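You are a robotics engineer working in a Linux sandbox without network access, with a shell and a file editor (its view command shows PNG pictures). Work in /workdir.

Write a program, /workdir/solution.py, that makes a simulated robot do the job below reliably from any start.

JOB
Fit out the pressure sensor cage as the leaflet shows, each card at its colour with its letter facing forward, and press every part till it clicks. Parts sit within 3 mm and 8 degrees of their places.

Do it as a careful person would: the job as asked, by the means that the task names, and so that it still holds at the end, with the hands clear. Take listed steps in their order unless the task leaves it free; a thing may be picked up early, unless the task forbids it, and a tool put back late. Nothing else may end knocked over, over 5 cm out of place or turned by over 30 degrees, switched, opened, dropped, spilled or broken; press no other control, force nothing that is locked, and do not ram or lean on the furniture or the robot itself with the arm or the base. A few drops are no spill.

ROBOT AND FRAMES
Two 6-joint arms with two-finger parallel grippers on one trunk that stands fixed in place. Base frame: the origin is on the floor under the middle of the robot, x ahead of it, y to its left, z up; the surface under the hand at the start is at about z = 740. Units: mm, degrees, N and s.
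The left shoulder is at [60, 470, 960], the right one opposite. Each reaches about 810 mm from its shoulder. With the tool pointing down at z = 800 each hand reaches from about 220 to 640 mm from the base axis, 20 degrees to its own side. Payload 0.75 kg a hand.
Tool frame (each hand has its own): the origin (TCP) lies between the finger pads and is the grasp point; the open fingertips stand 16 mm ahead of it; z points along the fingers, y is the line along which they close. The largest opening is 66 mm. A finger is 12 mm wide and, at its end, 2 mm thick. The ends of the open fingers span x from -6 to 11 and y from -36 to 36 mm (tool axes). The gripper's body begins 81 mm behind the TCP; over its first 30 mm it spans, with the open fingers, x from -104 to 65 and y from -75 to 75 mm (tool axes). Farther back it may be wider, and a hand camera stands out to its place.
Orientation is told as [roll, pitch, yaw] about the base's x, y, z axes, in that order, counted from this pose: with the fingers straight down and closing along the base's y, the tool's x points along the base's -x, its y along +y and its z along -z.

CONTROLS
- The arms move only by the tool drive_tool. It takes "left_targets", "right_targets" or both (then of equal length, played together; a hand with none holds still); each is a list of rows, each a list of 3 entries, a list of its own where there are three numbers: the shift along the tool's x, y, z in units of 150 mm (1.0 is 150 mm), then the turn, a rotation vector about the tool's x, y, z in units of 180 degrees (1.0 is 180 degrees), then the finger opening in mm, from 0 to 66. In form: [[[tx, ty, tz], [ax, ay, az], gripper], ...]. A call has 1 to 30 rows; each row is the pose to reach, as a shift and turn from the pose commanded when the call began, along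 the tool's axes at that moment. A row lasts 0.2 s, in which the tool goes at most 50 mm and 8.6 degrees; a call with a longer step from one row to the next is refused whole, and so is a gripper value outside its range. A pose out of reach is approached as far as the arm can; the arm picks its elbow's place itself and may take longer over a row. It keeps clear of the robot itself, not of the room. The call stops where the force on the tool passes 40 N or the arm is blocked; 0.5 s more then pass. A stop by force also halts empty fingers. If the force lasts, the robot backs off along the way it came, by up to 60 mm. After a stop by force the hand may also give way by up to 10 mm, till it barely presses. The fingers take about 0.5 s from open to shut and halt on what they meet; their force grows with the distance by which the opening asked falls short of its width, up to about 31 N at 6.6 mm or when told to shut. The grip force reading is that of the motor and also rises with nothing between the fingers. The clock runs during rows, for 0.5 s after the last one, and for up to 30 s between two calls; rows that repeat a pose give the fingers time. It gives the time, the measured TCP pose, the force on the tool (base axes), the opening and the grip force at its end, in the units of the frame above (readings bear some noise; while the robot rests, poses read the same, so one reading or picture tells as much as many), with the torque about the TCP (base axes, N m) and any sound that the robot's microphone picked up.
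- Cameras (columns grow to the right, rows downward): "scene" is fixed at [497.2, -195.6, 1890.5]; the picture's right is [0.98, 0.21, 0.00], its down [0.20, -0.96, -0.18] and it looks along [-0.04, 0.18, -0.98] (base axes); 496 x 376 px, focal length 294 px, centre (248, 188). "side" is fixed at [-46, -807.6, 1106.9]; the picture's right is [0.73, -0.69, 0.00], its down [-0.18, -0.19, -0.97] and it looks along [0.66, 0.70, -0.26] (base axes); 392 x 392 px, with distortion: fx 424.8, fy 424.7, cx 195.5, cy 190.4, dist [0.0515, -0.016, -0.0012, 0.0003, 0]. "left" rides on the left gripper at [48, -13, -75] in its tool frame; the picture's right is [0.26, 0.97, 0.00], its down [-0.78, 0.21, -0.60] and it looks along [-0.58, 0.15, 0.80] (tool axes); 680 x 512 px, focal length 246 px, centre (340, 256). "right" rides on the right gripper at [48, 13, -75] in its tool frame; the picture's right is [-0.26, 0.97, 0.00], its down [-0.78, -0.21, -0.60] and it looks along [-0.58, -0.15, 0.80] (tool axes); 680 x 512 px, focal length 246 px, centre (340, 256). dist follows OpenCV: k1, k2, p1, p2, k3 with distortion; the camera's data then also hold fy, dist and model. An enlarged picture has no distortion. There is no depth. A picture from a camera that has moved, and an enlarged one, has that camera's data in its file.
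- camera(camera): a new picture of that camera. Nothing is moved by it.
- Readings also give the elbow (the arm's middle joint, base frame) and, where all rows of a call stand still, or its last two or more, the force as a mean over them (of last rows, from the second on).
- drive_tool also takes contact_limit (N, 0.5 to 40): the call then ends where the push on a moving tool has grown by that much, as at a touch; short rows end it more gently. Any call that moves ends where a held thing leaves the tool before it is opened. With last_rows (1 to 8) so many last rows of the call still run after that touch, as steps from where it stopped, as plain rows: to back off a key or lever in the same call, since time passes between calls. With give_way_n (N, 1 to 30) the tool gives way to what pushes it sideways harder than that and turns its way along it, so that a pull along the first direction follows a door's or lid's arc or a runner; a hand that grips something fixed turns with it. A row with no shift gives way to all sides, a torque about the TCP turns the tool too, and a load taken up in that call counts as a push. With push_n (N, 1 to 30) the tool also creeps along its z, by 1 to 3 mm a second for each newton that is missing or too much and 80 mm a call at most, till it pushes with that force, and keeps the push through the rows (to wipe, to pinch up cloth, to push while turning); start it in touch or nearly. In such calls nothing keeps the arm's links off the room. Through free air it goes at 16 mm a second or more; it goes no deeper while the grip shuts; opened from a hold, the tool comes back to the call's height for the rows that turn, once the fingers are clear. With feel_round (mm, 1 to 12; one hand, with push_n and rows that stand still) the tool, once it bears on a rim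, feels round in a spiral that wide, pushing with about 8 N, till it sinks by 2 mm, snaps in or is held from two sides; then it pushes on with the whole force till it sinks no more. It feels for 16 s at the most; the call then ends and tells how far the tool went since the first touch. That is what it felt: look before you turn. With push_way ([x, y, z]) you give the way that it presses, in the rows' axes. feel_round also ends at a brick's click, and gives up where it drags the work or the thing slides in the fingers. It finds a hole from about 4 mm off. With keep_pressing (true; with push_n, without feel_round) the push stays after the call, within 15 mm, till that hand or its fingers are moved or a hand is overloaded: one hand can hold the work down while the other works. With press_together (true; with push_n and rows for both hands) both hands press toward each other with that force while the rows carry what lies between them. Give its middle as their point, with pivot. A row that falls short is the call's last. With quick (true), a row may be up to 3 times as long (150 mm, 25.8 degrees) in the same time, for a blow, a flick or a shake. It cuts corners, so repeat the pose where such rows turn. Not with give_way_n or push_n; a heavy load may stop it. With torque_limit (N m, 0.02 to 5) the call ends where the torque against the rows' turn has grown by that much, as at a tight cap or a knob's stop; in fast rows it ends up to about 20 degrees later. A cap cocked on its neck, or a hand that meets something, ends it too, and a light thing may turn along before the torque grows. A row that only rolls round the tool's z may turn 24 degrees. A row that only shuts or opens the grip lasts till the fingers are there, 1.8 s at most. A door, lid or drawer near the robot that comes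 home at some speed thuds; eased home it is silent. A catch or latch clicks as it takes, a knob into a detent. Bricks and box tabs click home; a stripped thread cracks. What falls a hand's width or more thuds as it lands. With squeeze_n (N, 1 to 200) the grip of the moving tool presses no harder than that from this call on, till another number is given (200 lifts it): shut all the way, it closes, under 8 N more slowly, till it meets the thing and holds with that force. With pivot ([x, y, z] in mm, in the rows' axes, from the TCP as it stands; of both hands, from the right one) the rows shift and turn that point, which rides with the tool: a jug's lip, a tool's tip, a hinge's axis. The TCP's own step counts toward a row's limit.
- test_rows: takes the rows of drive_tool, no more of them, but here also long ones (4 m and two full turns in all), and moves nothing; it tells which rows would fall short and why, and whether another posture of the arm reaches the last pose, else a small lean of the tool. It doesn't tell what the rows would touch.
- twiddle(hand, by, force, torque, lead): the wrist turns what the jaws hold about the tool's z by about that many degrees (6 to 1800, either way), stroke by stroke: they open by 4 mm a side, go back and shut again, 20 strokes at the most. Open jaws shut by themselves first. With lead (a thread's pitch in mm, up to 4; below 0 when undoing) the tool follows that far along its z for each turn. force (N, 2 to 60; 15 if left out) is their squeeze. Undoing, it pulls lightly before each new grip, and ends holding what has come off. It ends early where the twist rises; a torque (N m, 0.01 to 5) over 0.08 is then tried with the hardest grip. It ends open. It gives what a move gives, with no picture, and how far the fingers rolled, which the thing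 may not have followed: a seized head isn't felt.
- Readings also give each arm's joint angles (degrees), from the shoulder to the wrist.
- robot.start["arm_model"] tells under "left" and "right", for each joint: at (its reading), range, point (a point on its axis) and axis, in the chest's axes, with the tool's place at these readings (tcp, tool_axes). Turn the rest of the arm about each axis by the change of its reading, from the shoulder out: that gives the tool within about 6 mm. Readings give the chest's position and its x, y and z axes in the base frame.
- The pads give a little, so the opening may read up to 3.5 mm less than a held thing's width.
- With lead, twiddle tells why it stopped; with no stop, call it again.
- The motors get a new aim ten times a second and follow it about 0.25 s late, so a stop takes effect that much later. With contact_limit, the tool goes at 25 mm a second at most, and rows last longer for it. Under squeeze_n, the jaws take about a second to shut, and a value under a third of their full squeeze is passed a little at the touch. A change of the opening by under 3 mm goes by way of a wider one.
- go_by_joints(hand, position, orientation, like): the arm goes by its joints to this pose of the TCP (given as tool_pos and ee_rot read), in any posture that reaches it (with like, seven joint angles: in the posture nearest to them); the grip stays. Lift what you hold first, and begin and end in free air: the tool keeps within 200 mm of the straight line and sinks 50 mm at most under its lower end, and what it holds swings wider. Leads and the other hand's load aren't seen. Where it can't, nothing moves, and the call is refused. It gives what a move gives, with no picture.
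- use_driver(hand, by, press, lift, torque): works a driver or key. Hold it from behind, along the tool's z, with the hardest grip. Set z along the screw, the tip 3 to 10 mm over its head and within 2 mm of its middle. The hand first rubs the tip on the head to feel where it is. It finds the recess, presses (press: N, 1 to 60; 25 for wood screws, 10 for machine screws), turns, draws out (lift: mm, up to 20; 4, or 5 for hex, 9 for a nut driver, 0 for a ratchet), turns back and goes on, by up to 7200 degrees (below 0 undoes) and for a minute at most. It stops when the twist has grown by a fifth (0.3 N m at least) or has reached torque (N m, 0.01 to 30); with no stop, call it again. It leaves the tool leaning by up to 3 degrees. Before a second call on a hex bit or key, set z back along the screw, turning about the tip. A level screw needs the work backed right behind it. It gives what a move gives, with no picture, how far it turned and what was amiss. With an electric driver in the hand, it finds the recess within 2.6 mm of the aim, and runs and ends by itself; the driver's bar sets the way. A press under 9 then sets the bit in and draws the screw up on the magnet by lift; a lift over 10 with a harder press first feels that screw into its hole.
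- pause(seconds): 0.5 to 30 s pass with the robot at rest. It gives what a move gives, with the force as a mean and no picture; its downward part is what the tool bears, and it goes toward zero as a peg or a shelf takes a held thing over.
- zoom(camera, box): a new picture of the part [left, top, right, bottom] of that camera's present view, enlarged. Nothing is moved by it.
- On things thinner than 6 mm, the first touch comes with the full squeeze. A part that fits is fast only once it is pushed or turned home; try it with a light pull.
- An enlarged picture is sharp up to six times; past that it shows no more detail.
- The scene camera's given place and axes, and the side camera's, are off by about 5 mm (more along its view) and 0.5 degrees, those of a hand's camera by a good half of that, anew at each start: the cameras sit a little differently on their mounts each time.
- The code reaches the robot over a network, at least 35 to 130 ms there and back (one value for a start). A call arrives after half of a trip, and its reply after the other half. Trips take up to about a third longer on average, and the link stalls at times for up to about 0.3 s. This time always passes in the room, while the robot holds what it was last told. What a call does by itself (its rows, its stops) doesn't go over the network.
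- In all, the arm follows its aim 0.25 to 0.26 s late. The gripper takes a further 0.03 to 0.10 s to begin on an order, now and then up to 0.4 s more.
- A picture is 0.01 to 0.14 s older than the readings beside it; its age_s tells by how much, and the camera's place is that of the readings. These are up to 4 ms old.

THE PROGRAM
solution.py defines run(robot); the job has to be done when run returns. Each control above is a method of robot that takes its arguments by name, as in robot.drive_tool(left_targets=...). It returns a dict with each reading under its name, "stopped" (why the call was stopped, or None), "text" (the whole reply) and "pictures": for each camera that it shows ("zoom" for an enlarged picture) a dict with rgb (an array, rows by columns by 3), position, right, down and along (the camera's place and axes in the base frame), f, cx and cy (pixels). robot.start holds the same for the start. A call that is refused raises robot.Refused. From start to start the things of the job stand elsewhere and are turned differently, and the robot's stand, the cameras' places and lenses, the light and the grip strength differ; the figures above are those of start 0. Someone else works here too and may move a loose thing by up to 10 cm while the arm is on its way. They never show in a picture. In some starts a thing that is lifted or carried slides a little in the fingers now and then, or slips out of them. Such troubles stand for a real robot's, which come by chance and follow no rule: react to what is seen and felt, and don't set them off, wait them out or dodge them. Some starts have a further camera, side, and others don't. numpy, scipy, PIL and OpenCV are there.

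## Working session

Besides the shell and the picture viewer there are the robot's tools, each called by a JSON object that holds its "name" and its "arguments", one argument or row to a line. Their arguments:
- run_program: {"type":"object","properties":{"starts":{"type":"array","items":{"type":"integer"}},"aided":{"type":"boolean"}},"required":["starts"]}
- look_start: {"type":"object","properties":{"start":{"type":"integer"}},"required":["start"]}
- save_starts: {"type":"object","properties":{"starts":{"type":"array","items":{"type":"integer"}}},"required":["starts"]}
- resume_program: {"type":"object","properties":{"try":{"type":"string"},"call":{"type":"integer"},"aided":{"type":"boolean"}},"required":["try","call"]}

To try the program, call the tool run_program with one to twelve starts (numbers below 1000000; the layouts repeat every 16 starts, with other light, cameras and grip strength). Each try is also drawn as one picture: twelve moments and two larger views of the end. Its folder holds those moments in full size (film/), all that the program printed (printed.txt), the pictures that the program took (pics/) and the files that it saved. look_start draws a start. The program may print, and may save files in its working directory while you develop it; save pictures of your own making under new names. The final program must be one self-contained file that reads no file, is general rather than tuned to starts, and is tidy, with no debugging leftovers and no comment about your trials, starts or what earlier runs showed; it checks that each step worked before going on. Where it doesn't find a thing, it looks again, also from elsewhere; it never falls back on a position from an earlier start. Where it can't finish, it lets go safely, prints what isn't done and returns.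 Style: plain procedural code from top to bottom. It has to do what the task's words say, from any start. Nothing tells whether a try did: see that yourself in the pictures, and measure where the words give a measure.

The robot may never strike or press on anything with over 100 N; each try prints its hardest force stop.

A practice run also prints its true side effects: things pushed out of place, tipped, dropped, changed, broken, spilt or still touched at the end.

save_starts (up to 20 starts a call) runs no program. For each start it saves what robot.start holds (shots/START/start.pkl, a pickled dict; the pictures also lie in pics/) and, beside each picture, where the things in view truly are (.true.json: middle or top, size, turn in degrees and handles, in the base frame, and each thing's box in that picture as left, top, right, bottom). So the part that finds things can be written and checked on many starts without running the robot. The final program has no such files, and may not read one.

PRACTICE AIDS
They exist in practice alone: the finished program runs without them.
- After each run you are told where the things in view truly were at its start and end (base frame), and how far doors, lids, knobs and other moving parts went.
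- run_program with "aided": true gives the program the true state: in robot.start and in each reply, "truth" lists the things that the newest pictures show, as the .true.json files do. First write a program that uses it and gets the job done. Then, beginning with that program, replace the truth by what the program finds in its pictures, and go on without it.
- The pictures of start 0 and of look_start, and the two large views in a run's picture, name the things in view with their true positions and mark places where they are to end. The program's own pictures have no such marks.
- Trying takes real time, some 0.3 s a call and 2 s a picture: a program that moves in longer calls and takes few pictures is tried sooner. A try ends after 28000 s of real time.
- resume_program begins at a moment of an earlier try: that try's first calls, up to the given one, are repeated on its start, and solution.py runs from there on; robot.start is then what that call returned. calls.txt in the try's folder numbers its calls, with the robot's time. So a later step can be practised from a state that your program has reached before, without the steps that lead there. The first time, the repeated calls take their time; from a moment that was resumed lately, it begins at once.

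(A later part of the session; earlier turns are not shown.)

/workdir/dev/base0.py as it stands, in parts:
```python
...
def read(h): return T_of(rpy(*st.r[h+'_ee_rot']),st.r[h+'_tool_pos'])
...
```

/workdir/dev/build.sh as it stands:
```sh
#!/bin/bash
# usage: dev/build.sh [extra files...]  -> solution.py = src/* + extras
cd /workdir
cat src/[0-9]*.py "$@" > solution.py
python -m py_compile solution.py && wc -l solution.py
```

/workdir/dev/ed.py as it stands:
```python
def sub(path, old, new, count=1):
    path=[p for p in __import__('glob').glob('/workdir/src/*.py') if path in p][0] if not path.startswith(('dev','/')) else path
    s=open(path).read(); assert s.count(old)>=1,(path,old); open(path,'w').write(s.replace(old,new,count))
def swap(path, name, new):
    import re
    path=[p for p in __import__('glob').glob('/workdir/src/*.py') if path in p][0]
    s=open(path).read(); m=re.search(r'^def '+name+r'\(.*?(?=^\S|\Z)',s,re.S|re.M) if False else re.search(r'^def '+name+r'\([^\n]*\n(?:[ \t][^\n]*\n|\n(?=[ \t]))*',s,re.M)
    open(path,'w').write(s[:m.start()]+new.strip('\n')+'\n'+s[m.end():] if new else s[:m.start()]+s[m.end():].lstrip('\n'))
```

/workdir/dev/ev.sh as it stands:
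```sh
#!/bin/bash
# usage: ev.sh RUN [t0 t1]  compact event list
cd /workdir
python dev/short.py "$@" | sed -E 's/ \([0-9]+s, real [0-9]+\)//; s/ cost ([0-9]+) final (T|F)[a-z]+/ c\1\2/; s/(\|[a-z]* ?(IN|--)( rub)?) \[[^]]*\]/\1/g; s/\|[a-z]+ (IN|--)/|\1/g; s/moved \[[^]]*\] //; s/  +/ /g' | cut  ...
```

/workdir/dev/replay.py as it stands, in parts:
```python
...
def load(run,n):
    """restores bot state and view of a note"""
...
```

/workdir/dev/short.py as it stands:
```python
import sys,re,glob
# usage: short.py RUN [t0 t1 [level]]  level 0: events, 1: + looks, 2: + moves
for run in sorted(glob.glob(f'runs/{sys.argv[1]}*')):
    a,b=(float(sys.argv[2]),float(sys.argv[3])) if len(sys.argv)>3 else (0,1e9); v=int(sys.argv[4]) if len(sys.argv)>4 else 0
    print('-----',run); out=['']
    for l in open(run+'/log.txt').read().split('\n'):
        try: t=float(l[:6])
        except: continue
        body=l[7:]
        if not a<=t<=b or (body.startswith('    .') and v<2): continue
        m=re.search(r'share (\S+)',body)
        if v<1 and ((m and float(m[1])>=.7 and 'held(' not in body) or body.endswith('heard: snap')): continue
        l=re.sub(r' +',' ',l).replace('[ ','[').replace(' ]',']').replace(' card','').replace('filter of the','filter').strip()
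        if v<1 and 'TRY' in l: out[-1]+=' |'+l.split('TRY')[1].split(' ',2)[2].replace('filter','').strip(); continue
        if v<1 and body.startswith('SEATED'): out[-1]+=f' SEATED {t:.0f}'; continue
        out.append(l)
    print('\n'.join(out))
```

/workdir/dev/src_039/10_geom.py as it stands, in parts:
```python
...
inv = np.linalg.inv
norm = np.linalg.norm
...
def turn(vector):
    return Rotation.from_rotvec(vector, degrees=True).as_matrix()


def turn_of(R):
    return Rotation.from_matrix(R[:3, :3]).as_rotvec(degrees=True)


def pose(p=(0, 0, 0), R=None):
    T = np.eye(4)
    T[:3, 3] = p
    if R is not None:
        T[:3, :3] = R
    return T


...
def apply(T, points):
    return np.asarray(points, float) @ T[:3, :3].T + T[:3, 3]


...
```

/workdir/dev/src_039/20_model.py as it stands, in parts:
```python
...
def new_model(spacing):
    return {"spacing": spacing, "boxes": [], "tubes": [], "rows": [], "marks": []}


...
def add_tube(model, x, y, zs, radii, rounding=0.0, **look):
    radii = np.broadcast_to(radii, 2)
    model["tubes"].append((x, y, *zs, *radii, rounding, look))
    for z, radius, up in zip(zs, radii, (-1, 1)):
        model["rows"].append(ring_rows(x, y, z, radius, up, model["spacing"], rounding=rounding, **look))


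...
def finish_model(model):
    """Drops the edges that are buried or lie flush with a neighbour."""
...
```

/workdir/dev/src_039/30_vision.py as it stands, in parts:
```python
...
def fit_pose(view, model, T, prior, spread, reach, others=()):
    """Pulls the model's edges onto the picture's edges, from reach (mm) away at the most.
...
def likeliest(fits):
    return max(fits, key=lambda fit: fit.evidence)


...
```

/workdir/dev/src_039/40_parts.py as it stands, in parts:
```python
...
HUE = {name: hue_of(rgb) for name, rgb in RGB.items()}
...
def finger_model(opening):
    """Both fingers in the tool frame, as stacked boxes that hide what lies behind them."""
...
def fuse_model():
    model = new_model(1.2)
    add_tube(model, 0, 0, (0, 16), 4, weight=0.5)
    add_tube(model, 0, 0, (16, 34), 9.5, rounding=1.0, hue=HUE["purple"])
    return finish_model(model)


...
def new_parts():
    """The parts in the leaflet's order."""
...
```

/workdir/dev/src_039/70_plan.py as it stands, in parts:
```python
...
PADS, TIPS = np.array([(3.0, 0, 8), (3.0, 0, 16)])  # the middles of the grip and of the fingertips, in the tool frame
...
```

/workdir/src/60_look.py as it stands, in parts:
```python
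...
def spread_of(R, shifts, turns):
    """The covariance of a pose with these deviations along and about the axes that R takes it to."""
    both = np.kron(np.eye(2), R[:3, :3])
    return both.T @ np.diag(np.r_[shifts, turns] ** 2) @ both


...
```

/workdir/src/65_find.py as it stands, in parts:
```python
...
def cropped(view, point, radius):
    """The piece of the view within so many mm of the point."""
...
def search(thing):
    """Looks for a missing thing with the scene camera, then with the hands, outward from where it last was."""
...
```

View /workdir/dev/m.png

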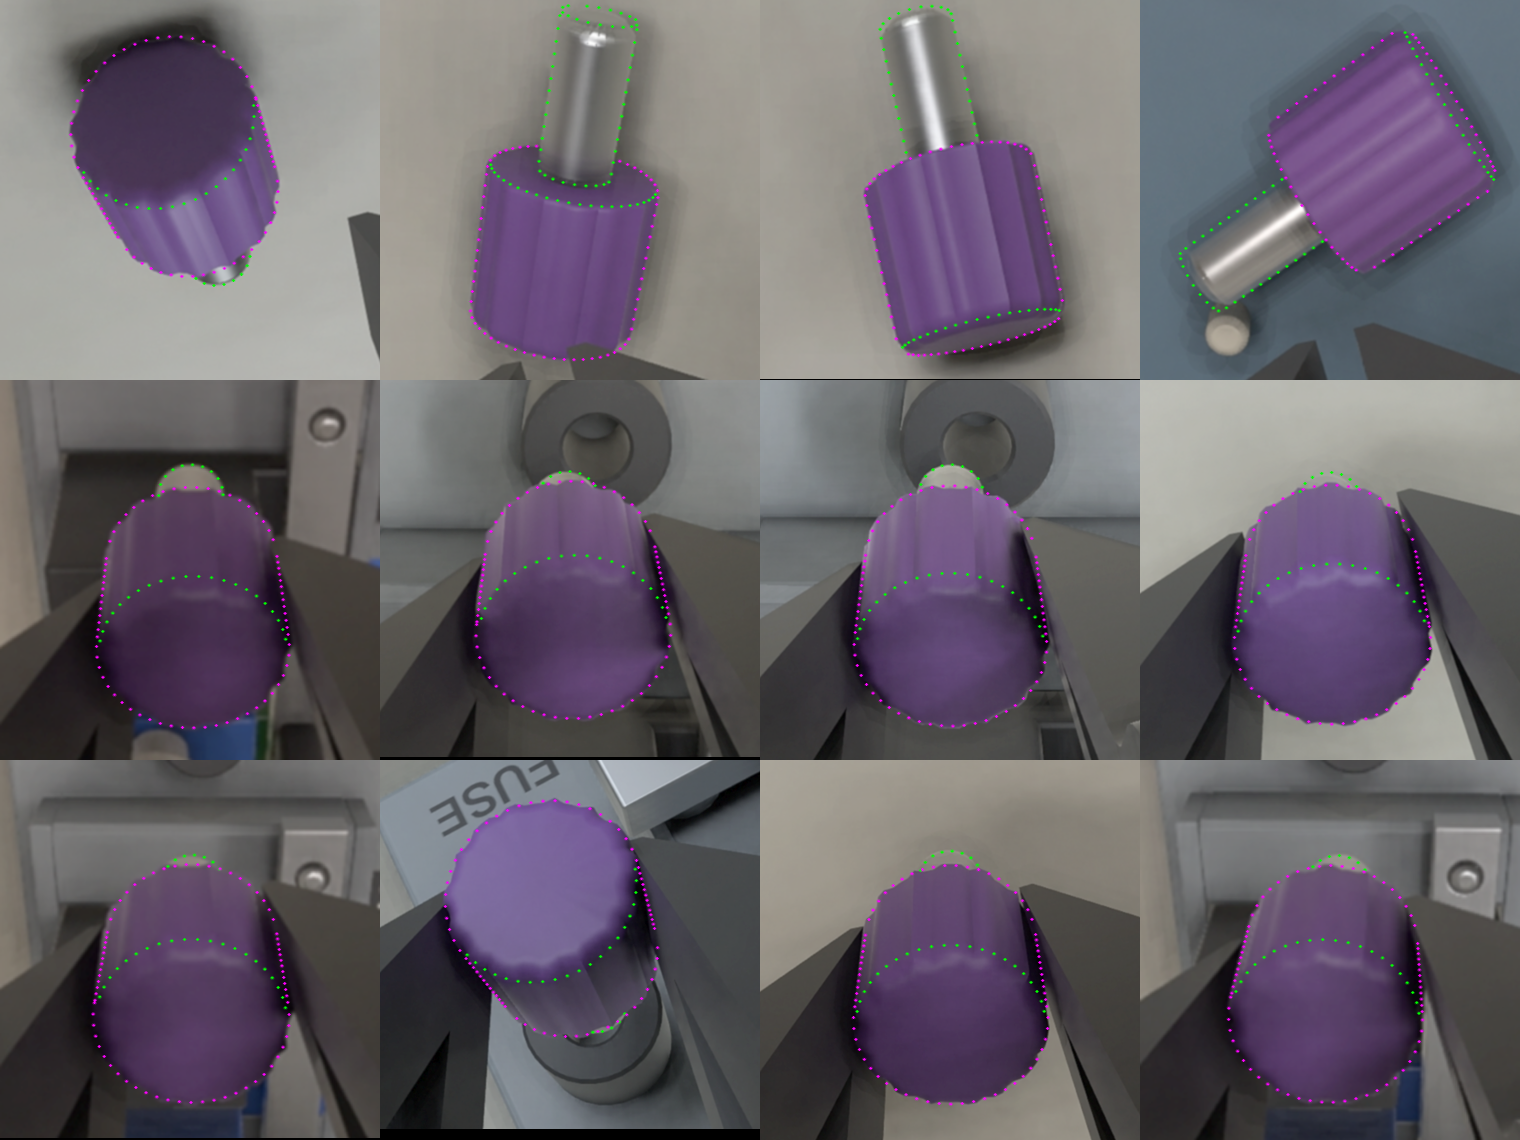

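```bash
cd /workdir && cat > dev/fusefit.py <<'EOF'
exec(open('dev/lib.py').read())
notes=[o for o in pickle.load(open('dev/fusenotes.pkl','rb')) if not ('038_start120' in o[0] and 122<o[1]<175)]
D=[]
for run,n,kind,share,up in notes:
    d=pickle.load(open(f'{run}/note{n:03d}.pkl','rb'))
    v=dict(rgb=d['rgb'].astype(np.float32),f=d['f'],c=d['c'],pose=d['cam'],covers=[(finger_model(17 if kind=='held' else 31),P) for _,P in d['covers'][:1]])
    D.append((kind,round(up),cropped(v,apply(d['T'],(0,0,18)),30),d))
def make(r0,r1,rd,z0,z1,rs,rds):
    model = new_model(1.2)
    add_tube(model, 0, 0, (0, z0+rds+.1), rs, rounding=rds, weight=0.5)
    add_tube(model, 0, 0, (z0, z1), (r0,r1), rounding=rd, hue=HUE["purple"])
    return finish_model(model)
def score(p):
    m=make(*p); res={}
    for kind,up,v,d in D[::2]:
        T=inv(d['cam'])@d['T']
        f=fit_pose(v,m,T,T,spread_of(d['T'],(5,5,3),(2,2,2)),3,v['covers'])
        z=(d['cam']@f.pose)[2,3]
        res.setdefault((kind,up),[]).append((f.share,min(z-740,z-748,key=abs)))
    return p,np.mean([s for r in res.values() for s,_ in r]).round(3),{k:np.mean(r,0)[:1+(k[1]==1 and k[0]!='held')].round(2) for k,r in res.items() if len(r)>5}
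from multiprocessing import Pool
for r in Pool(2).map(score,eval(sys.argv[1])): print(*r)
EOF
OMP_NUM_THREADS=1 timeout 560 python dev/fusefit.py "[(9.5,9.5,1,16,34,4,0),(9.5,9.5,1,16,34,4,1),(9.2,9.2,1,16,34,4,1),(9.2,9.2,1.6,16,34,4,1),(9.5,9.5,1.6,16,34,4,1),(9.5,9.5,2.2,16,34,4,1),(9.4,9.0,1,16,34,4,1),(9.4,9.0,1.6,16,34,4,1),(9.4,8.7,1,16,34,4,1),(9.2,9.2,1,16,34,3.8,1),(9.2,9.2,1,16,33.5,4,1),(9.2,9.2,1,15.5,34,4,1)]"
```

```text
(9.5, 9.5, 1, 16, 34, 4, 0) 0.851 {('inspect', 1): array([ 0.84, -1.64]), ('held', 1): array([0.83]), ('inspect', 0): array([0.89]), ('look', 1): array([ 0.86, -0.94]), ('look', 0): array([0.89])}
(9.5, 9.5, 1, 16, 34, 4, 1) 0.854 {('inspect', 1): array([ 0.84, -1.65]), ('held', 1): array([0.82]), ('inspect', 0): array([0.92]), ('look', 1): array([ 0.86, -0.94]), ('look', 0): array([0.88])}
(9.2, 9.2, 1, 16, 34, 4, 1) 0.827 {('inspect', 1): array([0.83, 0.14]), ('held', 1): array([0.79]), ('inspect', 0): array([0.83]), ('look', 1): array([0.85, 1.44]), ('look', 0): array([0.89])}
(9.2, 9.2, 1.6, 16, 34, 4, 1) 0.834 {('inspect', 1): array([0.83, 0.97]), ('held', 1): array([0.78]), ('inspect', 0): array([0.89]), ('look', 1): array([0.86, 2.09]), ('look', 0): array([0.93])}
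(9.5, 9.5, 1.6, 16, 34, 4, 1) 0.867 {('inspect', 1): array([ 0.87, -1.93]), ('held', 1): array([0.82]), ('inspect', 0): array([0.92]), ('look', 1): array([ 0.88, -0.36]), ('look', 0): array([0.92])}
(9.5, 9.5, 2.2, 16, 34, 4, 1) 0.832 {('inspect', 1): array([ 0.85, -1.27]), ('held', 1): array([0.79]), ('inspect', 0): array([0.86]), ('look', 1): array([0.85, 0.23]), ('look', 0): array([0.9])}
(9.4, 9.0, 1, 16, 34, 4, 1) 0.796 {('inspect', 1): array([0.76, 0.02]), ('held', 1): array([0.77]), ('inspect', 0): array([0.84]), ('look', 1): array([0.8 , 1.38]), ('look', 0): array([0.85])}
(9.4, 9.0, 1.6, 16, 34, 4, 1) 0.796 {('inspect', 1): array([0.75, 0.76]), ('held', 1): array([0.77]), ('inspect', 0): array([0.86]), ('look', 1): array([0.8, 2.1]), ('look', 0): array([0.9])}
(9.4, 8.7, 1, 16, 34, 4, 1) 0.729 {('inspect', 1): array([0.65, 0.51]), ('held', 1): array([0.74]), ('inspect', 0): array([0.81]), ('look', 1): array([0.7 , 2.04]), ('look', 0): array([0.77])}
(9.2, 9.2, 1, 16, 34, 3.8, 1) 0.819 {('inspect', 1): array([0.83, 0.11]), ('held', 1): array([0.79]), ('inspect', 0): array([0.78]), ('look', 1): array([0.85, 1.45]), ('look', 0): array([0.88])}
(9.2, 9.2, 1, 16, 33.5, 4, 1) 0.836 {('inspect', 1): array([0.84, 0.65]), ('held', 1): array([0.78]), ('inspect', 0): array([0.9]), ('look', 1): array([0.86, 1.99]), ('look', 0): array([0.92])}
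(9.2, 9.2, 1, 15.5, 34, 4, 1) 0.807 {('inspect', 1): array([0.82, 0.06]), ('held', 1): array([0.78]), ('inspect', 0): array([0.78]), ('look', 1): array([0.84, 1.16]), ('look', 0): array([0.83])}
```

```bash
cd /workdir && cat > dev/slides.py <<'EOF'
exec(open('dev/lib.py').read())
items=[]
for f in sorted(glob.glob('runs/03[2-9]*/log.txt')):
    w=20
    for l in open(f):
        m=re.search(r' w (\d+\.\d)',l) if ' . ' in l else None
        if m: w=float(m[1])
        m=re.search(r'#(\d+) held\S* (.*) share (\S+) moved \[(.*?)\]',l)
        if m:
            d=np.array(m[4].split(),float)
            if norm(d[3:])>4.5 or norm(d[:3])>5: items.append((f[:-8],int(m[1]),w))
models={p.name:p.model for p in new_parts()}
def one(it):
    run,n,w=it; d=pickle.load(open(f'{run}/note{n:03d}.pkl','rb')); mount=inv(d['covers'][0][1]); tool=d['cam']@inv(mount); hold=inv(tool)@d['was']; model=models[d['name']]
    view=dict(rgb=d['rgb'].astype(np.float32),f=d['f'],c=d['c'],pose=d['cam'],covers=[(finger_model(round(w)),inv(mount))])
    def fit_from(x, z, angle):
        guess = pose(PADS + (x, 0, z), turn(angle * Y)) @ pose(-PADS) @ hold
        prior = inv(mount) @ guess
        f=fit_pose(view, model, prior, prior, spread_of(guess, (3, 0.7, 3), (1.5, 5, 1.5)), 4, view["covers"])
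        f.angle=turn_of(mount@f.pose@inv(hold))[1]; return f
    f0=fit_from(0,0,0); fs=[fit_from(*s) for s in product((-6, 0, 6), (-3, 3, 9), range(-30, 31, 10))]
    a=likeliest(fs); b=max(fs,key=lambda f:f.evidence-0.005*abs(f.angle)*f.weight)
    okb=b.evidence-(0.05+0.005*(abs(b.angle)-abs(f0.angle)))*b.weight>f0.evidence
    return f'{run[5:]} {n} {d["name"][:8]} first {f0.share:.2f}/{f0.angle:.0f} old {a.share:.2f}/{a.angle:.0f} new {b.share:.2f}/{b.angle:.0f} {okb}'
from multiprocessing import Pool
print('\n'.join(Pool(2).map(one,items)))
EOF
python - <<'EOF'
exec(open('/workdir/dev/ed.py').read())
sub('40_','''    add_tube(model, 0, 0, (0, 16), 4, weight=0.5)
    add_tube(model, 0, 0, (16, 34), 9.5, rounding=1.0, hue''','''    add_tube(model, 0, 0, (0, 17), 4, rounding=0.9, weight=0.5)
    add_tube(model, 0, 0, (16, 34), 9.5, rounding=1.5, hue''')
EOF
OMP_NUM_THREADS=1 timeout 570 python dev/slides.py
```

```text
032_start85 32 green ca first 0.80/0 old 0.82/0 new 0.82/0 False
032_start85 65 lock bar first 0.65/2 old 0.68/2 new 0.68/2 False
032_start95 19 red card first 0.96/-0 old 0.96/-0 new 0.96/-0 False
032_start95 25 yellow c first 0.42/-3 old 0.86/-2 new 0.86/-2 True
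032_start95 43 blue car first 0.90/1 old 0.92/1 new 0.92/1 False
033_start100 103 filter o first 0.66/-4 old 0.92/-18 new 0.92/-18 True
033_start100 112 filter o first 0.66/1 old 0.93/-18 new 0.93/-18 True
033_start96 53 yellow c first 0.74/-0 old 0.75/-0 new 0.75/-0 False
033_start96 59 yellow c first 0.78/-0 old 0.82/-14 new 0.82/-14 True
033_start96 61 yellow c first 0.71/1 old 0.97/2 new 0.97/2 True
033_start96 143 filter o first 0.64/0 old 0.71/19 new 0.62/0 False
033_start99 35 yellow c first 0.75/0 old 0.74/-2 new 0.74/-2 False
033_start99 45 yellow c first 0.78/-2 old 0.83/-9 new 0.83/-9 True
033_start99 55 yellow c first 0.38/-2 old 0.76/13 new 0.76/13 True
033_start99 59 yellow c first 0.76/0 old 0.89/-28 new 0.89/-28 True
033_start99 63 yellow c first 0.72/-0 old 0.74/-3 new 0.74/-3 False
033_start99 166 filter o first 0.87/5 old 0.92/18 new 0.91/12 False
033_start99 212 terminal first 0.87/5 old 0.87/5 new 0.87/5 False
033_start99 216 terminal first 0.91/-7 old 0.92/-7 new 0.92/-7 False
034_start102 81 terminal first 0.77/-1 old 0.82/-5 new 0.82/-5 True
034_start107 61 black ca first 0.43/-1 old 0.53/-5 new 0.53/-5 True
034_start107 95 filter o first 0.91/5 old 0.92/6 new 0.92/6 False
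034_start107 108 terminal first 0.84/1 old 0.83/0 new 0.83/0 False
034_start107 112 terminal first 0.90/-6 old 0.92/-6 new 0.92/-6 False
034_start110 42 blue car first 0.27/1 old 0.91/0 new 0.91/0 True
034_start110 48 blue car first 0.27/6 old 0.64/-31 new 0.64/-31 True
034_start110 50 blue car first 0.49/2 old 0.83/28 new 0.83/28 True
034_start110 58 black ca first 0.92/0 old 0.92/0 new 0.92/0 False
034_start111 39 green ca first 0.85/0 old 0.86/0 new 0.86/0 False
034_start111 43 blue car first 0.94/-1 old 0.94/-1 new 0.94/-1 False
034_start114 44 blue car first 0.97/0 old 0.97/0 new 0.97/0 False
034_start114 50 black ca first 0.91/-2 old 0.92/-2 new 0.92/-2 False
038_start118 95 terminal first 0.88/5 old 0.89/5 new 0.89/5 False
038_start120 54 black ca first 0.53/-4 old 0.64/30 new 0.60/-4 True
038_start120 56 black ca first 0.59/-1 old 0.77/-30 new 0.77/-30 False
038_start120 62 black ca first 0.54/2 old 0.70/4 new 0.70/4 True
038_start120 64 black ca first 0.67/-1 old 0.73/-5 new 0.73/-5 False
038_start120 66 black ca first 0.50/-1 old 0.71/5 new 0.71/5 True
038_start120 68 black ca first 0.76/-3 old 0.79/-3 new 0.79/-3 False
038_start120 117 fuse car first 0.57/-1 old 0.67/-2 new 0.67/-2 True
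038_start123 103 fuse car first 0.78/2 old 0.88/8 new 0.88/8 True
039_start127 95 fuse car first 0.70/1 old 0.79/10 new 0.79/10 False
039_start130 36 yellow c first 0.51/-3 old 0.91/-1 new 0.91/-1 True
039_start130 61 black ca first 0.91/1 old 0.92/1 new 0.92/0 False
039_start132 98 terminal first 0.86/-1 old 0.94/8 new 0.94/8 False
039_start132 104 terminal first 0.87/5 old 0.86/5 new 0.86/5 False
039_start132 106 terminal first 0.82/1 old 0.92/-6 new 0.92/-6 False
039_start132 114 fuse car first 0.72/1 old 0.76/1 new 0.76/1 False
039_start136 46 black ca first 0.50/1 old 0.94/-1 new 0.94/-1 True
039_start136 55 lock bar first 0.87/-5 old 0.92/-5 new 0.92/-5 True
```

```bash
cd /workdir && cp -r src dev/src_040 && dev/build.sh dev/logs.py && python -c "import ast;ast.parse(open('solution.py').read())"
```

```text
2215 solution.py
```

{"name": "run_program", "arguments": {
  "starts": [130,139,140,141,142,143,144,145,146,147,148,149]
}}

```text
start 130: the program ran to its end; ended at 954 s after 600 calls; force stops 0; side effects: none; picture: runs/040_start130/film.png
truly, at the start (base frame, mm): sensor cage middle [583.0, -40.0, 766.0], turned -91.0 degrees; red sensor card middle [587.0, 314.0, 785.0], turned -87.0 degrees; yellow sensor card middle [592.0, 214.0, 785.0], turned -87.0 degrees; green sensor card middle [585.0, 364.0, 785.0], turned -87.0 degrees; blue sensor card middle [589.0, 264.0, 785.0], turned -87.0 degrees; black controller card middle [685.0, 164.0, 781.0], turned 11.0 degrees; lock bar middle [747.0, -362.0, 762.0], turned -52.0 degrees; line filter middle [400.0, -75.0, 757.0], turned -91.0 degrees; line filter middle [468.0, -326.0, 765.0], turned -89.0 degrees; line filter middle [354.0, -246.0, 757.0], turned 1.0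 degrees; line filter middle [669.0, -519.0, 750.0], turned 1.0 degrees; terminal block middle [396.0, -1.0, 758.0], turned -77.0 degrees; fuse carrier middle [390.0, -248.0, 749.0], turned -91.0 degrees; parts board middle [579.0, 263.0, 750.0], turned -87.0 degrees; parts board middle [578.0, -350.0, 753.0], turned -90.0 degrees
truly, at the end (base frame, mm): sensor cage middle [577.0, -48.0, 766.0], turned -88.0 degrees; red sensor card middle [581.0, 22.0, 791.0], turned -88.0 degrees; yellow sensor card middle [582.0, -11.0, 791.0], turned -88.0 degrees; green sensor card middle [583.0, -43.0, 791.0], turned -88.0 degrees; blue sensor card middle [584.0, -77.0, 791.0], turned -88.0 degrees; black controller card middle [585.0, -113.0, 787.0], turned -88.0 degrees; lock bar middle [559.0, -48.0, 798.0], turned -88.0 degrees; line filter middle [595.0, -77.0, 837.0], turned -75.0 degrees; line filter middle [594.0, -10.0, 837.0], turned -47.0 degrees; line filter middle [592.0, 22.0, 837.0], turned 36.0 degrees; line filter middle [595.0, -43.0, 837.0], turned 127.0 degrees; terminal block middle [579.0, 72.0, 772.0], turned -88.0 degrees; fuse carrier middle [586.0, -167.0, 773.0], turned -2.0 degrees
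Trouble: the blue card slipped.
All parts are fitted and have clicked.

start 139: the program ran to its end; ended at 834 s after 541 calls; force stops 0; side effects: none; picture: runs/040_start139/film.png
truly, at the start (base frame, mm): sensor cage middle [584.0, 18.0, 766.0], turned -88.0 degrees; red sensor card middle [587.0, 364.0, 785.0], turned -89.0 degrees; yellow sensor card middle [589.0, 264.0, 785.0], turned -89.0 degrees; green sensor card middle [586.0, 414.0, 785.0], turned -89.0 degrees; blue sensor card middle [588.0, 314.0, 785.0], turned -89.0 degrees; black controller card middle [590.0, 212.0, 781.0], turned -89.0 degrees; lock bar middle [709.0, -242.0, 764.0], turned 180.0 degrees; line filter middle [469.0, -381.0, 765.0], turned -174.0 degrees; line filter middle [370.0, -139.0, 757.0], turned 178.0 degrees; line filter middle [576.0, -282.0, 765.0], turned 25.0 degrees; line filter middle [515.0, -491.0, 757.0], turned -60.0 degrees; terminal block middle [433.0, -111.0, 758.0], turned -134.0 degrees; fuse carrier middle [509.0, -305.0, 765.0], turned -27.0 degrees; parts board middle [578.0, -300.0, 753.0], turned -90.0 degrees
truly, at the end (base frame, mm): sensor cage middle [600.0, 26.0, 766.0], turned -98.0 degrees; red sensor card middle [615.0, 94.0, 791.0], turned -98.0 degrees; yellow sensor card middle [610.0, 62.0, 791.0], turned -97.0 degrees; green sensor card middle [606.0, 29.0, 791.0], turned -98.0 degrees; blue sensor card middle [601.0, -4.0, 791.0], turned -98.0 degrees; black controller card middle [596.0, -40.0, 787.0], turned -98.0 degrees; lock bar middle [581.0, 28.0, 798.0], turned 82.0 degrees; line filter middle [622.0, 60.0, 837.0], turned -139.0 degrees; line filter middle [618.0, 27.0, 837.0], turned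 -167.0 degrees; line filter middle [627.0, 93.0, 837.0], turned 28.0 degrees; line filter middle [613.0, -7.0, 837.0], turned -7.0 degrees; terminal block middle [621.0, 144.0, 772.0], turned 83.0 degrees; fuse carrier middle [589.0, -94.0, 773.0], turned 54.0 degrees
All parts are fitted and have clicked.

start 140: the program ran to its end; ended at 728 s after 518 calls; force stops 0; side effects: none; picture: runs/040_start140/film.png
truly, at the start (base frame, mm): sensor cage middle [580.0, -59.0, 766.0], turned -85.0 degrees; red sensor card middle [588.0, 320.0, 785.0], turned -90.0 degrees; yellow sensor card middle [588.0, 220.0, 785.0], turned -90.0 degrees; green sensor card middle [588.0, 370.0, 785.0], turned -90.0 degrees; blue sensor card middle [588.0, 270.0, 785.0], turned -90.0 degrees; black controller card middle [588.0, 168.0, 781.0], turned -90.0 degrees; lock bar middle [484.0, -239.0, 765.0], turned -4.0 degrees; line filter middle [689.0, -129.0, 757.0], turned -82.0 degrees; line filter middle [400.0, -156.0, 757.0], turned 148.0 degrees; line filter middle [557.0, -514.0, 757.0], turned -150.0 degrees; line filter middle [490.0, -344.0, 765.0], turned 78.0 degrees; terminal block middle [778.0, -327.0, 758.0], turned 18.0 degrees; fuse carrier middle [608.0, -279.0, 765.0], turned -176.0 degrees; parts board middle [578.0, -350.0, 753.0], turned -90.0 degrees; parts board middle [578.0, 270.0, 750.0], turned -90.0 degrees
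truly, at the end (base frame, mm): sensor cage middle [586.0, -69.0, 766.0], turned -88.0 degrees; red sensor card middle [589.0, 1.0, 791.0], turned -88.0 degrees; yellow sensor card middle [590.0, -32.0, 791.0], turned -88.0 degrees; green sensor card middle [592.0, -65.0, 791.0], turned -88.0 degrees; blue sensor card middle [593.0, -98.0, 791.0], turned -88.0 degrees; black controller card middle [594.0, -135.0, 787.0], turned -88.0 degrees; lock bar middle [568.0, -70.0, 798.0], turned 92.0 degrees; line filter middle [604.0, -65.0, 837.0], turned 23.0 degrees; line filter middle [602.0, -32.0, 837.0], turned -173.0 degrees; line filter middle [605.0, -98.0, 837.0], turned -91.0 degrees; line filter middle [601.0, 1.0, 837.0], turned 125.0 degrees; terminal block middle [587.0, 51.0, 772.0], turned -88.0 degrees; fuse carrier middle [596.0, -189.0, 773.0], turned -82.0 degrees
All parts are fitted and have clicked.

start 141: the program ran to its end; ended at 745 s after 496 calls; force stops 0; side effects: none; picture: runs/040_start141/film.png
truly, at the start (base frame, mm): sensor cage middle [578.0, -48.0, 766.0], turned -87.0 degrees; red sensor card middle [588.0, 320.0, 785.0], turned -90.0 degrees; yellow sensor card middle [588.0, 220.0, 785.0], turned -90.0 degrees; green sensor card middle [588.0, 370.0, 785.0], turned -90.0 degrees; blue sensor card middle [588.0, 270.0, 785.0], turned -90.0 degrees; black controller card middle [651.0, 149.0, 781.0], turned -144.0 degrees; lock bar middle [765.0, -421.0, 757.0], turned 90.0 degrees; line filter middle [686.0, -514.0, 757.0], turned 40.0 degrees; line filter middle [454.0, -107.0, 757.0], turned -8.0 degrees; line filter middle [604.0, -293.0, 765.0], turned -162.0 degrees; line filter middle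 [471.0, -367.0, 765.0], turned -49.0 degrees; terminal block middle [511.0, -241.0, 766.0], turned 104.0 degrees; fuse carrier middle [483.0, -214.0, 757.0], turned 158.0 degrees; parts board middle [577.0, -338.0, 753.0], turned -91.0 degrees; parts board middle [578.0, 270.0, 750.0], turned -90.0 degrees
truly, at the end (base frame, mm): sensor cage middle [564.0, -53.0, 766.0], turned -97.0 degrees; red sensor card middle [577.0, 15.0, 791.0], turned -97.0 degrees; yellow sensor card middle [573.0, -17.0, 791.0], turned -96.0 degrees; green sensor card middle [570.0, -50.0, 791.0], turned -96.0 degrees; blue sensor card middle [566.0, -83.0, 791.0], turned -96.0 degrees; black controller card middle [562.0, -119.0, 787.0], turned -97.0 degrees; lock bar middle [545.0, -51.0, 798.0], turned 83.0 degrees; line filter middle [578.0, -85.0, 837.0], turned 86.0 degrees; line filter middle [585.0, -19.0, 837.0], turned 6.0 degrees; line filter middle [589.0, 13.0, 837.0], turned -125.0 degrees; line filter middle [582.0, -51.0, 837.0], turned 1.0 degrees; terminal block middle [583.0, 65.0, 772.0], turned -96.0 degrees; fuse carrier middle [555.0, -173.0, 773.0], turned 150.0 degrees
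All parts are fitted and have clicked.

start 142: the program ran to its end; ended at 897 s after 623 calls; force stops 0; side effects: none; picture: runs/040_start142/film.png
truly, at the start (base frame, mm): sensor cage middle [577.0, -38.0, 766.0], turned -93.0 degrees; red sensor card middle [592.0, 330.0, 785.0], turned -91.0 degrees; yellow sensor card middle [590.0, 230.0, 785.0], turned -91.0 degrees; green sensor card middle [593.0, 380.0, 785.0], turned -91.0 degrees; blue sensor card middle [591.0, 280.0, 785.0], turned -91.0 degrees; black controller card middle [589.0, 178.0, 781.0], turned -91.0 degrees; lock bar middle [670.0, -436.0, 763.0], turned 125.0 degrees; line filter middle [467.0, -151.0, 757.0], turned -151.0 degrees; line filter middle [611.0, -284.0, 765.0], turned -62.0 degrees; line filter middle [558.0, -393.0, 765.0], turned 96.0 degrees; line filter middle [491.0, -272.0, 765.0], turned 170.0 degrees; terminal block middle [444.0, -257.0, 766.0], turned -9.0 degrees; fuse carrier middle [550.0, -281.0, 765.0], turned 67.0 degrees; parts board middle [531.0, -365.0, 753.0], turned -109.0 degrees
truly, at the end (base frame, mm): sensor cage middle [585.0, -49.0, 766.0], turned -81.0 degrees; red sensor card middle [579.0, 20.0, 791.0], turned -81.0 degrees; yellow sensor card middle [584.0, -12.0, 791.0], turned -80.0 degrees; green sensor card middle [589.0, -45.0, 791.0], turned -81.0 degrees; blue sensor card middle [595.0, -77.0, 791.0], turned -80.0 degrees; black controller card middle [601.0, -114.0, 787.0], turned -81.0 degrees; lock bar middle [566.0, -52.0, 798.0], turned 100.0 degrees; line filter middle [606.0, -75.0, 837.0], turned -121.0 degrees; line filter middle [596.0, -10.0, 837.0], turned -21.0 degrees; line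 filter middle [590.0, 22.0, 837.0], turned 160.0 degrees; line filter middle [601.0, -43.0, 837.0], turned -155.0 degrees; terminal block middle [570.0, 70.0, 772.0], turned 99.0 degrees; fuse carrier middle [609.0, -167.0, 773.0], turned 163.0 degrees; parts board middle [531.0, -365.0, 753.0], turned -109.0 degrees
Trouble: the lock bar slipped.
Trouble: the terminal block slipped.
All parts are fitted and have clicked.

start 143: the program ran to its end; ended at 747 s after 493 calls; force stops 0; side effects: none; picture: runs/040_start143/film.png
truly, at the start (base frame, mm): sensor cage middle [578.0, -40.0, 766.0], turned -90.0 degrees; red sensor card middle [588.0, 320.0, 785.0], turned -90.0 degrees; yellow sensor card middle [588.0, 220.0, 785.0], turned -90.0 degrees; green sensor card middle [588.0, 370.0, 785.0], turned -90.0 degrees; blue sensor card middle [588.0, 270.0, 785.0], turned -90.0 degrees; black controller card middle [588.0, 168.0, 781.0], turned -90.0 degrees; lock bar middle [753.0, -371.0, 762.0], turned 28.0 degrees; line filter middle [677.0, -177.0, 757.0], turned -145.0 degrees; line filter middle [476.0, -278.0, 765.0], turned -60.0 degrees; line filter middle [436.0, -445.0, 757.0], turned -167.0 degrees; line filter middle [572.0, -374.0, 765.0], turned -141.0 degrees; terminal block middle [614.0, -269.0, 766.0], turned -17.0 degrees; fuse carrier middle [545.0, -438.0, 765.0], turned 165.0 degrees; parts board middle [578.0, -350.0, 753.0], turned -90.0 degrees
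truly, at the end (base frame, mm): sensor cage middle [581.0, -45.0, 766.0], turned -88.0 degrees; red sensor card middle [583.0, 25.0, 791.0], turned -88.0 degrees; yellow sensor card middle [585.0, -8.0, 791.0], turned -87.0 degrees; green sensor card middle [586.0, -41.0, 791.0], turned -87.0 degrees; blue sensor card middle [588.0, -74.0, 791.0], turned -87.0 degrees; black controller card middle [589.0, -110.0, 788.0], turned -88.0 degrees; lock bar middle [562.0, -46.0, 798.0], turned -88.0 degrees; line filter middle [598.0, -41.0, 837.0], turned -39.0 degrees; line filter middle [596.0, -8.0, 837.0], turned -18.0 degrees; line filter middle [600.0, -74.0, 837.0], turned -124.0 degrees; line filter middle [595.0, 24.0, 838.0], turned -85.0 degrees; terminal block middle [581.0, 75.0, 772.0], turned 93.0 degrees; fuse carrier middle [592.0, -165.0, 773.0], turned -86.0 degrees
All parts are fitted and have clicked.

start 144: the program ran to its end; ended at 713 s after 503 calls; force stops 0; side effects: none; picture: runs/040_start144/film.png
truly, at the start (base frame, mm): sensor cage middle [584.0, 54.0, 766.0], turned -94.0 degrees; red sensor card middle [589.0, 413.0, 785.0], turned -90.0 degrees; yellow sensor card middle [590.0, 313.0, 785.0], turned -90.0 degrees; green sensor card middle [589.0, 463.0, 785.0], turned -90.0 degrees; blue sensor card middle [590.0, 363.0, 785.0], turned -90.0 degrees; black controller card middle [590.0, 261.0, 781.0], turned -90.0 degrees; lock bar middle [570.0, -440.0, 757.0], turned -12.0 degrees; line filter middle [401.0, -106.0, 757.0], turned 124.0 degrees; line filter middle [637.0, -343.0, 765.0], turned 154.0 degrees; line filter middle [475.0, -286.0, 765.0], turned -78.0 degrees; line filter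 middle [486.0, -244.0, 765.0], turned -40.0 degrees; terminal block middle [396.0, -316.0, 758.0], turned -170.0 degrees; fuse carrier middle [414.0, -57.0, 757.0], turned -111.0 degrees; parts board middle [578.0, -250.0, 753.0], turned -90.0 degrees; parts board middle [580.0, 363.0, 750.0], turned -90.0 degrees
truly, at the end (base frame, mm): sensor cage middle [593.0, 63.0, 766.0], turned -91.0 degrees; red sensor card middle [600.0, 132.0, 791.0], turned -91.0 degrees; yellow sensor card middle [599.0, 100.0, 791.0], turned -91.0 degrees; green sensor card middle [598.0, 67.0, 791.0], turned -91.0 degrees; blue sensor card middle [597.0, 34.0, 791.0], turned -91.0 degrees; black controller card middle [596.0, -3.0, 787.0], turned -92.0 degrees; lock bar middle [574.0, 63.0, 798.0], turned 89.0 degrees; line filter middle [609.0, 33.0, 837.0], turned 142.0 degrees; line filter middle [611.0, 100.0, 837.0], turned -157.0 degrees; line filter middle [610.0, 66.0, 837.0], turned -39.0 degrees; line filter middle [612.0, 132.0, 837.0], turned 179.0 degrees; terminal block middle [601.0, 182.0, 772.0], turned -91.0 degrees; fuse carrier middle [595.0, -57.0, 773.0], turned -34.0 degrees
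All parts are fitted and have clicked.

start 145: the program ran to its end; ended at 719 s after 539 calls; force stops 0; side effects: none; picture: runs/040_start145/film.png
truly, at the start (base frame, mm): sensor cage middle [585.0, -42.0, 766.0], turned -92.0 degrees; red sensor card middle [590.0, 317.0, 785.0], turned -89.0 degrees; yellow sensor card middle [592.0, 217.0, 785.0], turned -89.0 degrees; green sensor card middle [589.0, 367.0, 785.0], turned -89.0 degrees; blue sensor card middle [591.0, 267.0, 785.0], turned -89.0 degrees; black controller card middle [593.0, 165.0, 781.0], turned -89.0 degrees; lock bar middle [694.0, -410.0, 765.0], turned 105.0 degrees; line filter middle [482.0, -150.0, 757.0], turned -51.0 degrees; line filter middle [432.0, -295.0, 757.0], turned 179.0 degrees; line filter middle [355.0, -236.0, 757.0], turned -174.0 degrees; line filter middle [516.0, -528.0, 757.0], turned -25.0 degrees; terminal block middle [486.0, -330.0, 766.0], turned 170.0 degrees; fuse carrier middle [616.0, -297.0, 765.0], turned -31.0 degrees; parts board middle [578.0, -350.0, 753.0], turned -90.0 degrees; parts board middle [581.0, 267.0, 750.0], turned -89.0 degrees
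truly, at the end (base frame, mm): sensor cage middle [597.0, -44.0, 766.0], turned -87.0 degrees; red sensor card middle [599.0, 27.0, 791.0], turned -87.0 degrees; yellow sensor card middle [600.0, -7.0, 791.0], turned -87.0 degrees; green sensor card middle [602.0, -39.0, 791.0], turned -87.0 degrees; blue sensor card middle [604.0, -72.0, 791.0], turned -87.0 degrees; black controller card middle [605.0, -109.0, 787.0], turned -87.0 degrees; lock bar middle [578.0, -44.0, 798.0], turned 93.0 degrees; line filter middle [612.0, -7.0, 837.0], turned -12.0 degrees; line filter middle [614.0, -39.0, 837.0], turned -131.0 degrees; line filter middle [611.0, 27.0, 837.0], turned -129.0 degrees; line filter middle [616.0, -72.0, 837.0], turned 51.0 degrees; terminal block middle [596.0, 77.0, 772.0], turned -87.0 degrees; fuse carrier middle [608.0, -163.0, 774.0], turned 57.0 degrees
All parts are fitted and have clicked.

start 146: the program ran to its end; ended at 912 s after 596 calls; force stops 0; side effects: none; picture: runs/040_start146/film.png
truly, at the start (base frame, mm): sensor cage middle [583.0, -40.0, 766.0], turned -91.0 degrees; red sensor card middle [587.0, 314.0, 785.0], turned -87.0 degrees; yellow sensor card middle [592.0, 214.0, 785.0], turned -87.0 degrees; green sensor card middle [585.0, 364.0, 785.0], turned -87.0 degrees; blue sensor card middle [589.0, 264.0, 785.0], turned -87.0 degrees; black controller card middle [685.0, 164.0, 781.0], turned 11.0 degrees; lock bar middle [747.0, -362.0, 762.0], turned -52.0 degrees; line filter middle [400.0, -75.0, 757.0], turned -91.0 degrees; line filter middle [468.0, -326.0, 765.0], turned -89.0 degrees; line filter middle [354.0, -246.0, 757.0], turned 1.0 degrees; line filter middle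 [669.0, -519.0, 750.0], turned 1.0 degrees; terminal block middle [396.0, -1.0, 758.0], turned -77.0 degrees; fuse carrier middle [390.0, -248.0, 749.0], turned -91.0 degrees; parts board middle [578.0, -350.0, 753.0], turned -90.0 degrees
truly, at the end (base frame, mm): sensor cage middle [590.0, -42.0, 766.0], turned -87.0 degrees; red sensor card middle [592.0, 28.0, 791.0], turned -87.0 degrees; yellow sensor card middle [593.0, -4.0, 791.0], turned -87.0 degrees; green sensor card middle [595.0, -38.0, 791.0], turned -87.0 degrees; blue sensor card middle [597.0, -70.0, 791.0], turned -87.0 degrees; black controller card middle [598.0, -107.0, 787.0], turned -87.0 degrees; lock bar middle [571.0, -43.0, 798.0], turned -87.0 degrees; line filter middle [605.0, -4.0, 837.0], turned -65.0 degrees; line filter middle [607.0, -38.0, 837.0], turned -43.0 degrees; line filter middle [604.0, 29.0, 837.0], turned 40.0 degrees; line filter middle [609.0, -69.0, 837.0], turned 132.0 degrees; terminal block middle [590.0, 78.0, 772.0], turned -88.0 degrees; fuse carrier middle [601.0, -161.0, 773.0], turned -2.0 degrees
All parts are fitted and have clicked.

start 147: the program ran to its end; ended at 805 s after 582 calls; force stops 0; side effects: none; picture: runs/040_start147/film.png
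truly, at the start (base frame, mm): sensor cage middle [580.0, 55.0, 766.0], turned -86.0 degrees; red sensor card middle [579.0, 427.0, 785.0], turned -88.0 degrees; yellow sensor card middle [584.0, 327.0, 785.0], turned -88.0 degrees; green sensor card middle [577.0, 477.0, 785.0], turned -88.0 degrees; blue sensor card middle [581.0, 377.0, 785.0], turned -88.0 degrees; black controller card middle [586.0, 275.0, 781.0], turned -88.0 degrees; lock bar middle [548.0, -246.0, 765.0], turned -92.0 degrees; line filter middle [462.0, -194.0, 765.0], turned -9.0 degrees; line filter middle [480.0, -245.0, 765.0], turned -76.0 degrees; line filter middle [518.0, -412.0, 750.0], turned -169.0 degrees; line filter middle [733.0, -199.0, 757.0], turned 143.0 degrees; terminal block middle [469.0, -366.0, 766.0], turned 103.0 degrees; fuse carrier middle [696.0, -352.0, 765.0], turned 31.0 degrees; parts board middle [578.0, -250.0, 753.0], turned -90.0 degrees
truly, at the end (base frame, mm): sensor cage middle [580.0, 60.0, 766.0], turned -91.0 degrees; red sensor card middle [587.0, 129.0, 791.0], turned -91.0 degrees; yellow sensor card middle [587.0, 96.0, 791.0], turned -91.0 degrees; green sensor card middle [586.0, 64.0, 791.0], turned -91.0 degrees; blue sensor card middle [585.0, 30.0, 791.0], turned -91.0 degrees; black controller card middle [584.0, -6.0, 787.0], turned -91.0 degrees; lock bar middle [562.0, 60.0, 798.0], turned -91.0 degrees; line filter middle [599.0, 96.0, 837.0], turned 14.0 degrees; line filter middle [599.0, 129.0, 837.0], turned 146.0 degrees; line filter middle [597.0, 29.0, 837.0], turned 1.0 degrees; line filter middle [598.0, 64.0, 837.0], turned 104.0 degrees; terminal block middle [588.0, 180.0, 772.0], turned -91.0 degrees; fuse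 carrier middle [583.0, -60.0, 773.0], turned 108.0 degrees; parts board middle [571.0, 376.0, 750.0], turned -88.0 degrees
All parts are fitted and have clicked.

start 148: the program ran to its end; ended at 736 s after 544 calls; force stops 0; side effects: none; picture: runs/040_start148/film.png
truly, at the start (base frame, mm): sensor cage middle [583.0, 49.0, 766.0], turned -99.0 degrees; red sensor card middle [588.0, 420.0, 785.0], turned -90.0 degrees; yellow sensor card middle [588.0, 320.0, 785.0], turned -90.0 degrees; green sensor card middle [588.0, 470.0, 785.0], turned -90.0 degrees; blue sensor card middle [588.0, 370.0, 785.0], turned -90.0 degrees; black controller card middle [588.0, 268.0, 781.0], turned -90.0 degrees; lock bar middle [465.0, -332.0, 765.0], turned 167.0 degrees; line filter middle [531.0, -236.0, 765.0], turned -127.0 degrees; line filter middle [454.0, -48.0, 757.0], turned -118.0 degrees; line filter middle [621.0, -166.0, 765.0], turned -165.0 degrees; line filter middle [615.0, -367.0, 765.0], turned -72.0 degrees; terminal block middle [616.0, -215.0, 766.0], turned 28.0 degrees; fuse carrier middle [460.0, -387.0, 757.0], turned 123.0 degrees; parts board middle [573.0, -251.0, 753.0], turned -90.0 degrees; parts board middle [578.0, 370.0, 750.0], turned -90.0 degrees
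truly, at the end (base frame, mm): sensor cage middle [582.0, 57.0, 766.0], turned -85.0 degrees; red sensor card middle [581.0, 127.0, 791.0], turned -84.0 degrees; yellow sensor card middle [584.0, 94.0, 791.0], turned -85.0 degrees; green sensor card middle [587.0, 61.0, 791.0], turned -85.0 degrees; blue sensor card middle [590.0, 28.0, 791.0], turned -85.0 degrees; black controller card middle [593.0, -8.0, 787.0], turned -85.0 degrees; lock bar middle [563.0, 55.0, 798.0], turned -85.0 degrees; line filter middle [599.0, 63.0, 837.0], turned -78.0 degrees; line filter middle [593.0, 128.0, 837.0], turned 179.0 degrees; line filter middle [596.0, 95.0, 837.0], turned -151.0 degrees; line filter middle [602.0, 29.0, 837.0], turned -10.0 degrees; terminal block middle [576.0, 177.0, 772.0], turned 95.0 degrees; fuse carrier middle [598.0, -62.0, 773.0], turned -135.0 degrees
All parts are fitted and have clicked.

start 149: the program ran to its end; ended at 798 s after 568 calls; force stops 0; side effects: none; picture: runs/040_start149/film.png
truly, at the start (base frame, mm): sensor cage middle [585.0, -53.0, 766.0], turned -89.0 degrees; red sensor card middle [588.0, 320.0, 785.0], turned -90.0 degrees; yellow sensor card middle [588.0, 220.0, 785.0], turned -90.0 degrees; green sensor card middle [588.0, 370.0, 785.0], turned -90.0 degrees; blue sensor card middle [588.0, 270.0, 785.0], turned -90.0 degrees; black controller card middle [611.0, 167.0, 781.0], turned -93.0 degrees; lock bar middle [715.0, -412.0, 764.0], turned -26.0 degrees; line filter middle [428.0, -264.0, 757.0], turned -179.0 degrees; line filter middle [482.0, -241.0, 765.0], turned -149.0 degrees; line filter middle [489.0, -339.0, 765.0], turned 143.0 degrees; line filter middle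 [598.0, -532.0, 757.0], turned -175.0 degrees; terminal block middle [581.0, -361.0, 766.0], turned 169.0 degrees; fuse carrier middle [549.0, -466.0, 765.0], turned 141.0 degrees; parts board middle [585.0, -349.0, 753.0], turned -90.0 degrees
truly, at the end (base frame, mm): sensor cage middle [574.0, -61.0, 766.0], turned -88.0 degrees; red sensor card middle [577.0, 10.0, 791.0], turned -87.0 degrees; yellow sensor card middle [578.0, -24.0, 791.0], turned -87.0 degrees; green sensor card middle [580.0, -56.0, 791.0], turned -88.0 degrees; blue sensor card middle [581.0, -89.0, 791.0], turned -88.0 degrees; black controller card middle [582.0, -126.0, 787.0], turned -88.0 degrees; lock bar middle [556.0, -61.0, 798.0], turned 92.0 degrees; line filter middle [593.0, -89.0, 837.0], turned -127.0 degrees; line filter middle [588.0, 10.0, 837.0], turned -91.0 degrees; line filter middle [590.0, -24.0, 837.0], turned -176.0 degrees; line filter middle [592.0, -56.0, 837.0], turned -118.0 degrees; terminal block middle [575.0, 60.0, 772.0], turned -87.0 degrees; fuse carrier middle [585.0, -180.0, 774.0], turned -101.0 degrees
All parts are fitted and have clicked.
```

```bash
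cd /workdir && ls runs | tail -3 && diff -r src dev/src_040 && echo same && for s in 130 142; do dev/ev.sh 040_start$s | grep -A7 "TROUBLE" | cut -c1-170; echo; done; for r in runs/040_*; do echo $r $(grep -c "LIFT OUT" $r/log.txt) $(grep -c "THUMB" $r/log.txt) $(grep -c " pop" $r/log.txt) $(grep -c "thud" $r/log.txt) $(grep -c "TRY" $r/log.txt); done
```

```text
040_start147
040_start148
040_start149
same
304.7 TROUBLE the blue slipped
309.5 #46 FIND scene blue c:[622 216 756]
317.0 #47 inspect blue share 0.43 at [656.4 222.9 754.3] up 0.0
322.7 #48 inspect blue share 0.53 at [615.3 250.6 759.5] up 0.01
322.7 #49 fallen blue share 0.66 at [617.1 249.2 765.9] up 0.01
322.7 INSPECTED blue (array([622., 214., 769.]), array([-0.37, 0.93, -0.]))
322.7 == blue left c138F w 26.0 tilts 8 30 to [377. 347.]
385.1 INSPECTED blue (array([359., 385., 749.]), array([-0. , 1. , -0.01]))

374.6 TROUBLE the lock bar slipped
378.7 #58 FIND scene lock b:[677 -428 755]
390.4 INSPECTED lock bar (array([675., -429., 759.]), array([-0.04, 0.07, 1.]))
390.4 == lock bar right c10T w 25.4 tilts 18 21 to [343. -23.] |IN SEATED 431
435.2 INSPECTED filter red (array([561., -388., 766.]), array([0.02, 0.01, 1.]))
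435.2 == filter red right c4T w 21.0 tilts 11 10 to [399. 33.] |-- rub |IN rub SEATED 472
474.6 INSPECTED filter yellow (array([613., -279., 766.]), array([0.01, 0.01, 1.]))
474.6 == filter yellow right c2T w 21.0 tilts 6 6 to [388. 1.] |IN rub SEATED 508
--
696.4 TROUBLE the terminal block slipped
702.4 #96 FIND scene termin:[508 25 748]
708.3 INSPECTED terminal block (array([508., 25., 749.]), array([-0. , 1. , -0.01]))
708.3 == terminal block left c88F w 32.0 tilts 31 60 to [345. 290.]
750.6 INSPECTED terminal block (array([343., 302., 758.]), array([0., 0., 1.]))
750.6 == terminal block left c15T w 32.0 tilts 10 10 to [405. 87.] |IN SEATED 781
788.5 INSPECTED fuse carrier (array([553., -276., 763.]), array([0., 0., 1.]))
788.5 == fuse carrier right c6T w 19.0 tilts 0 1 to [325. -142.]

runs/040_start130 0 1 0 0 12
runs/040_start139 0 1 1 0 13
runs/040_start140 1 0 0 0 14
runs/040_start141 1 0 0 0 13
runs/040_start142 0 1 0 0 14
runs/040_start143 0 0 0 0 14
runs/040_start144 0 0 0 0 13
runs/040_start145 1 0 0 0 16
runs/040_start146 1 1 0 0 16
runs/040_start147 1 0 0 0 21
runs/040_start148 0 0 0 0 17
runs/040_start149 0 0 0 0 20
```

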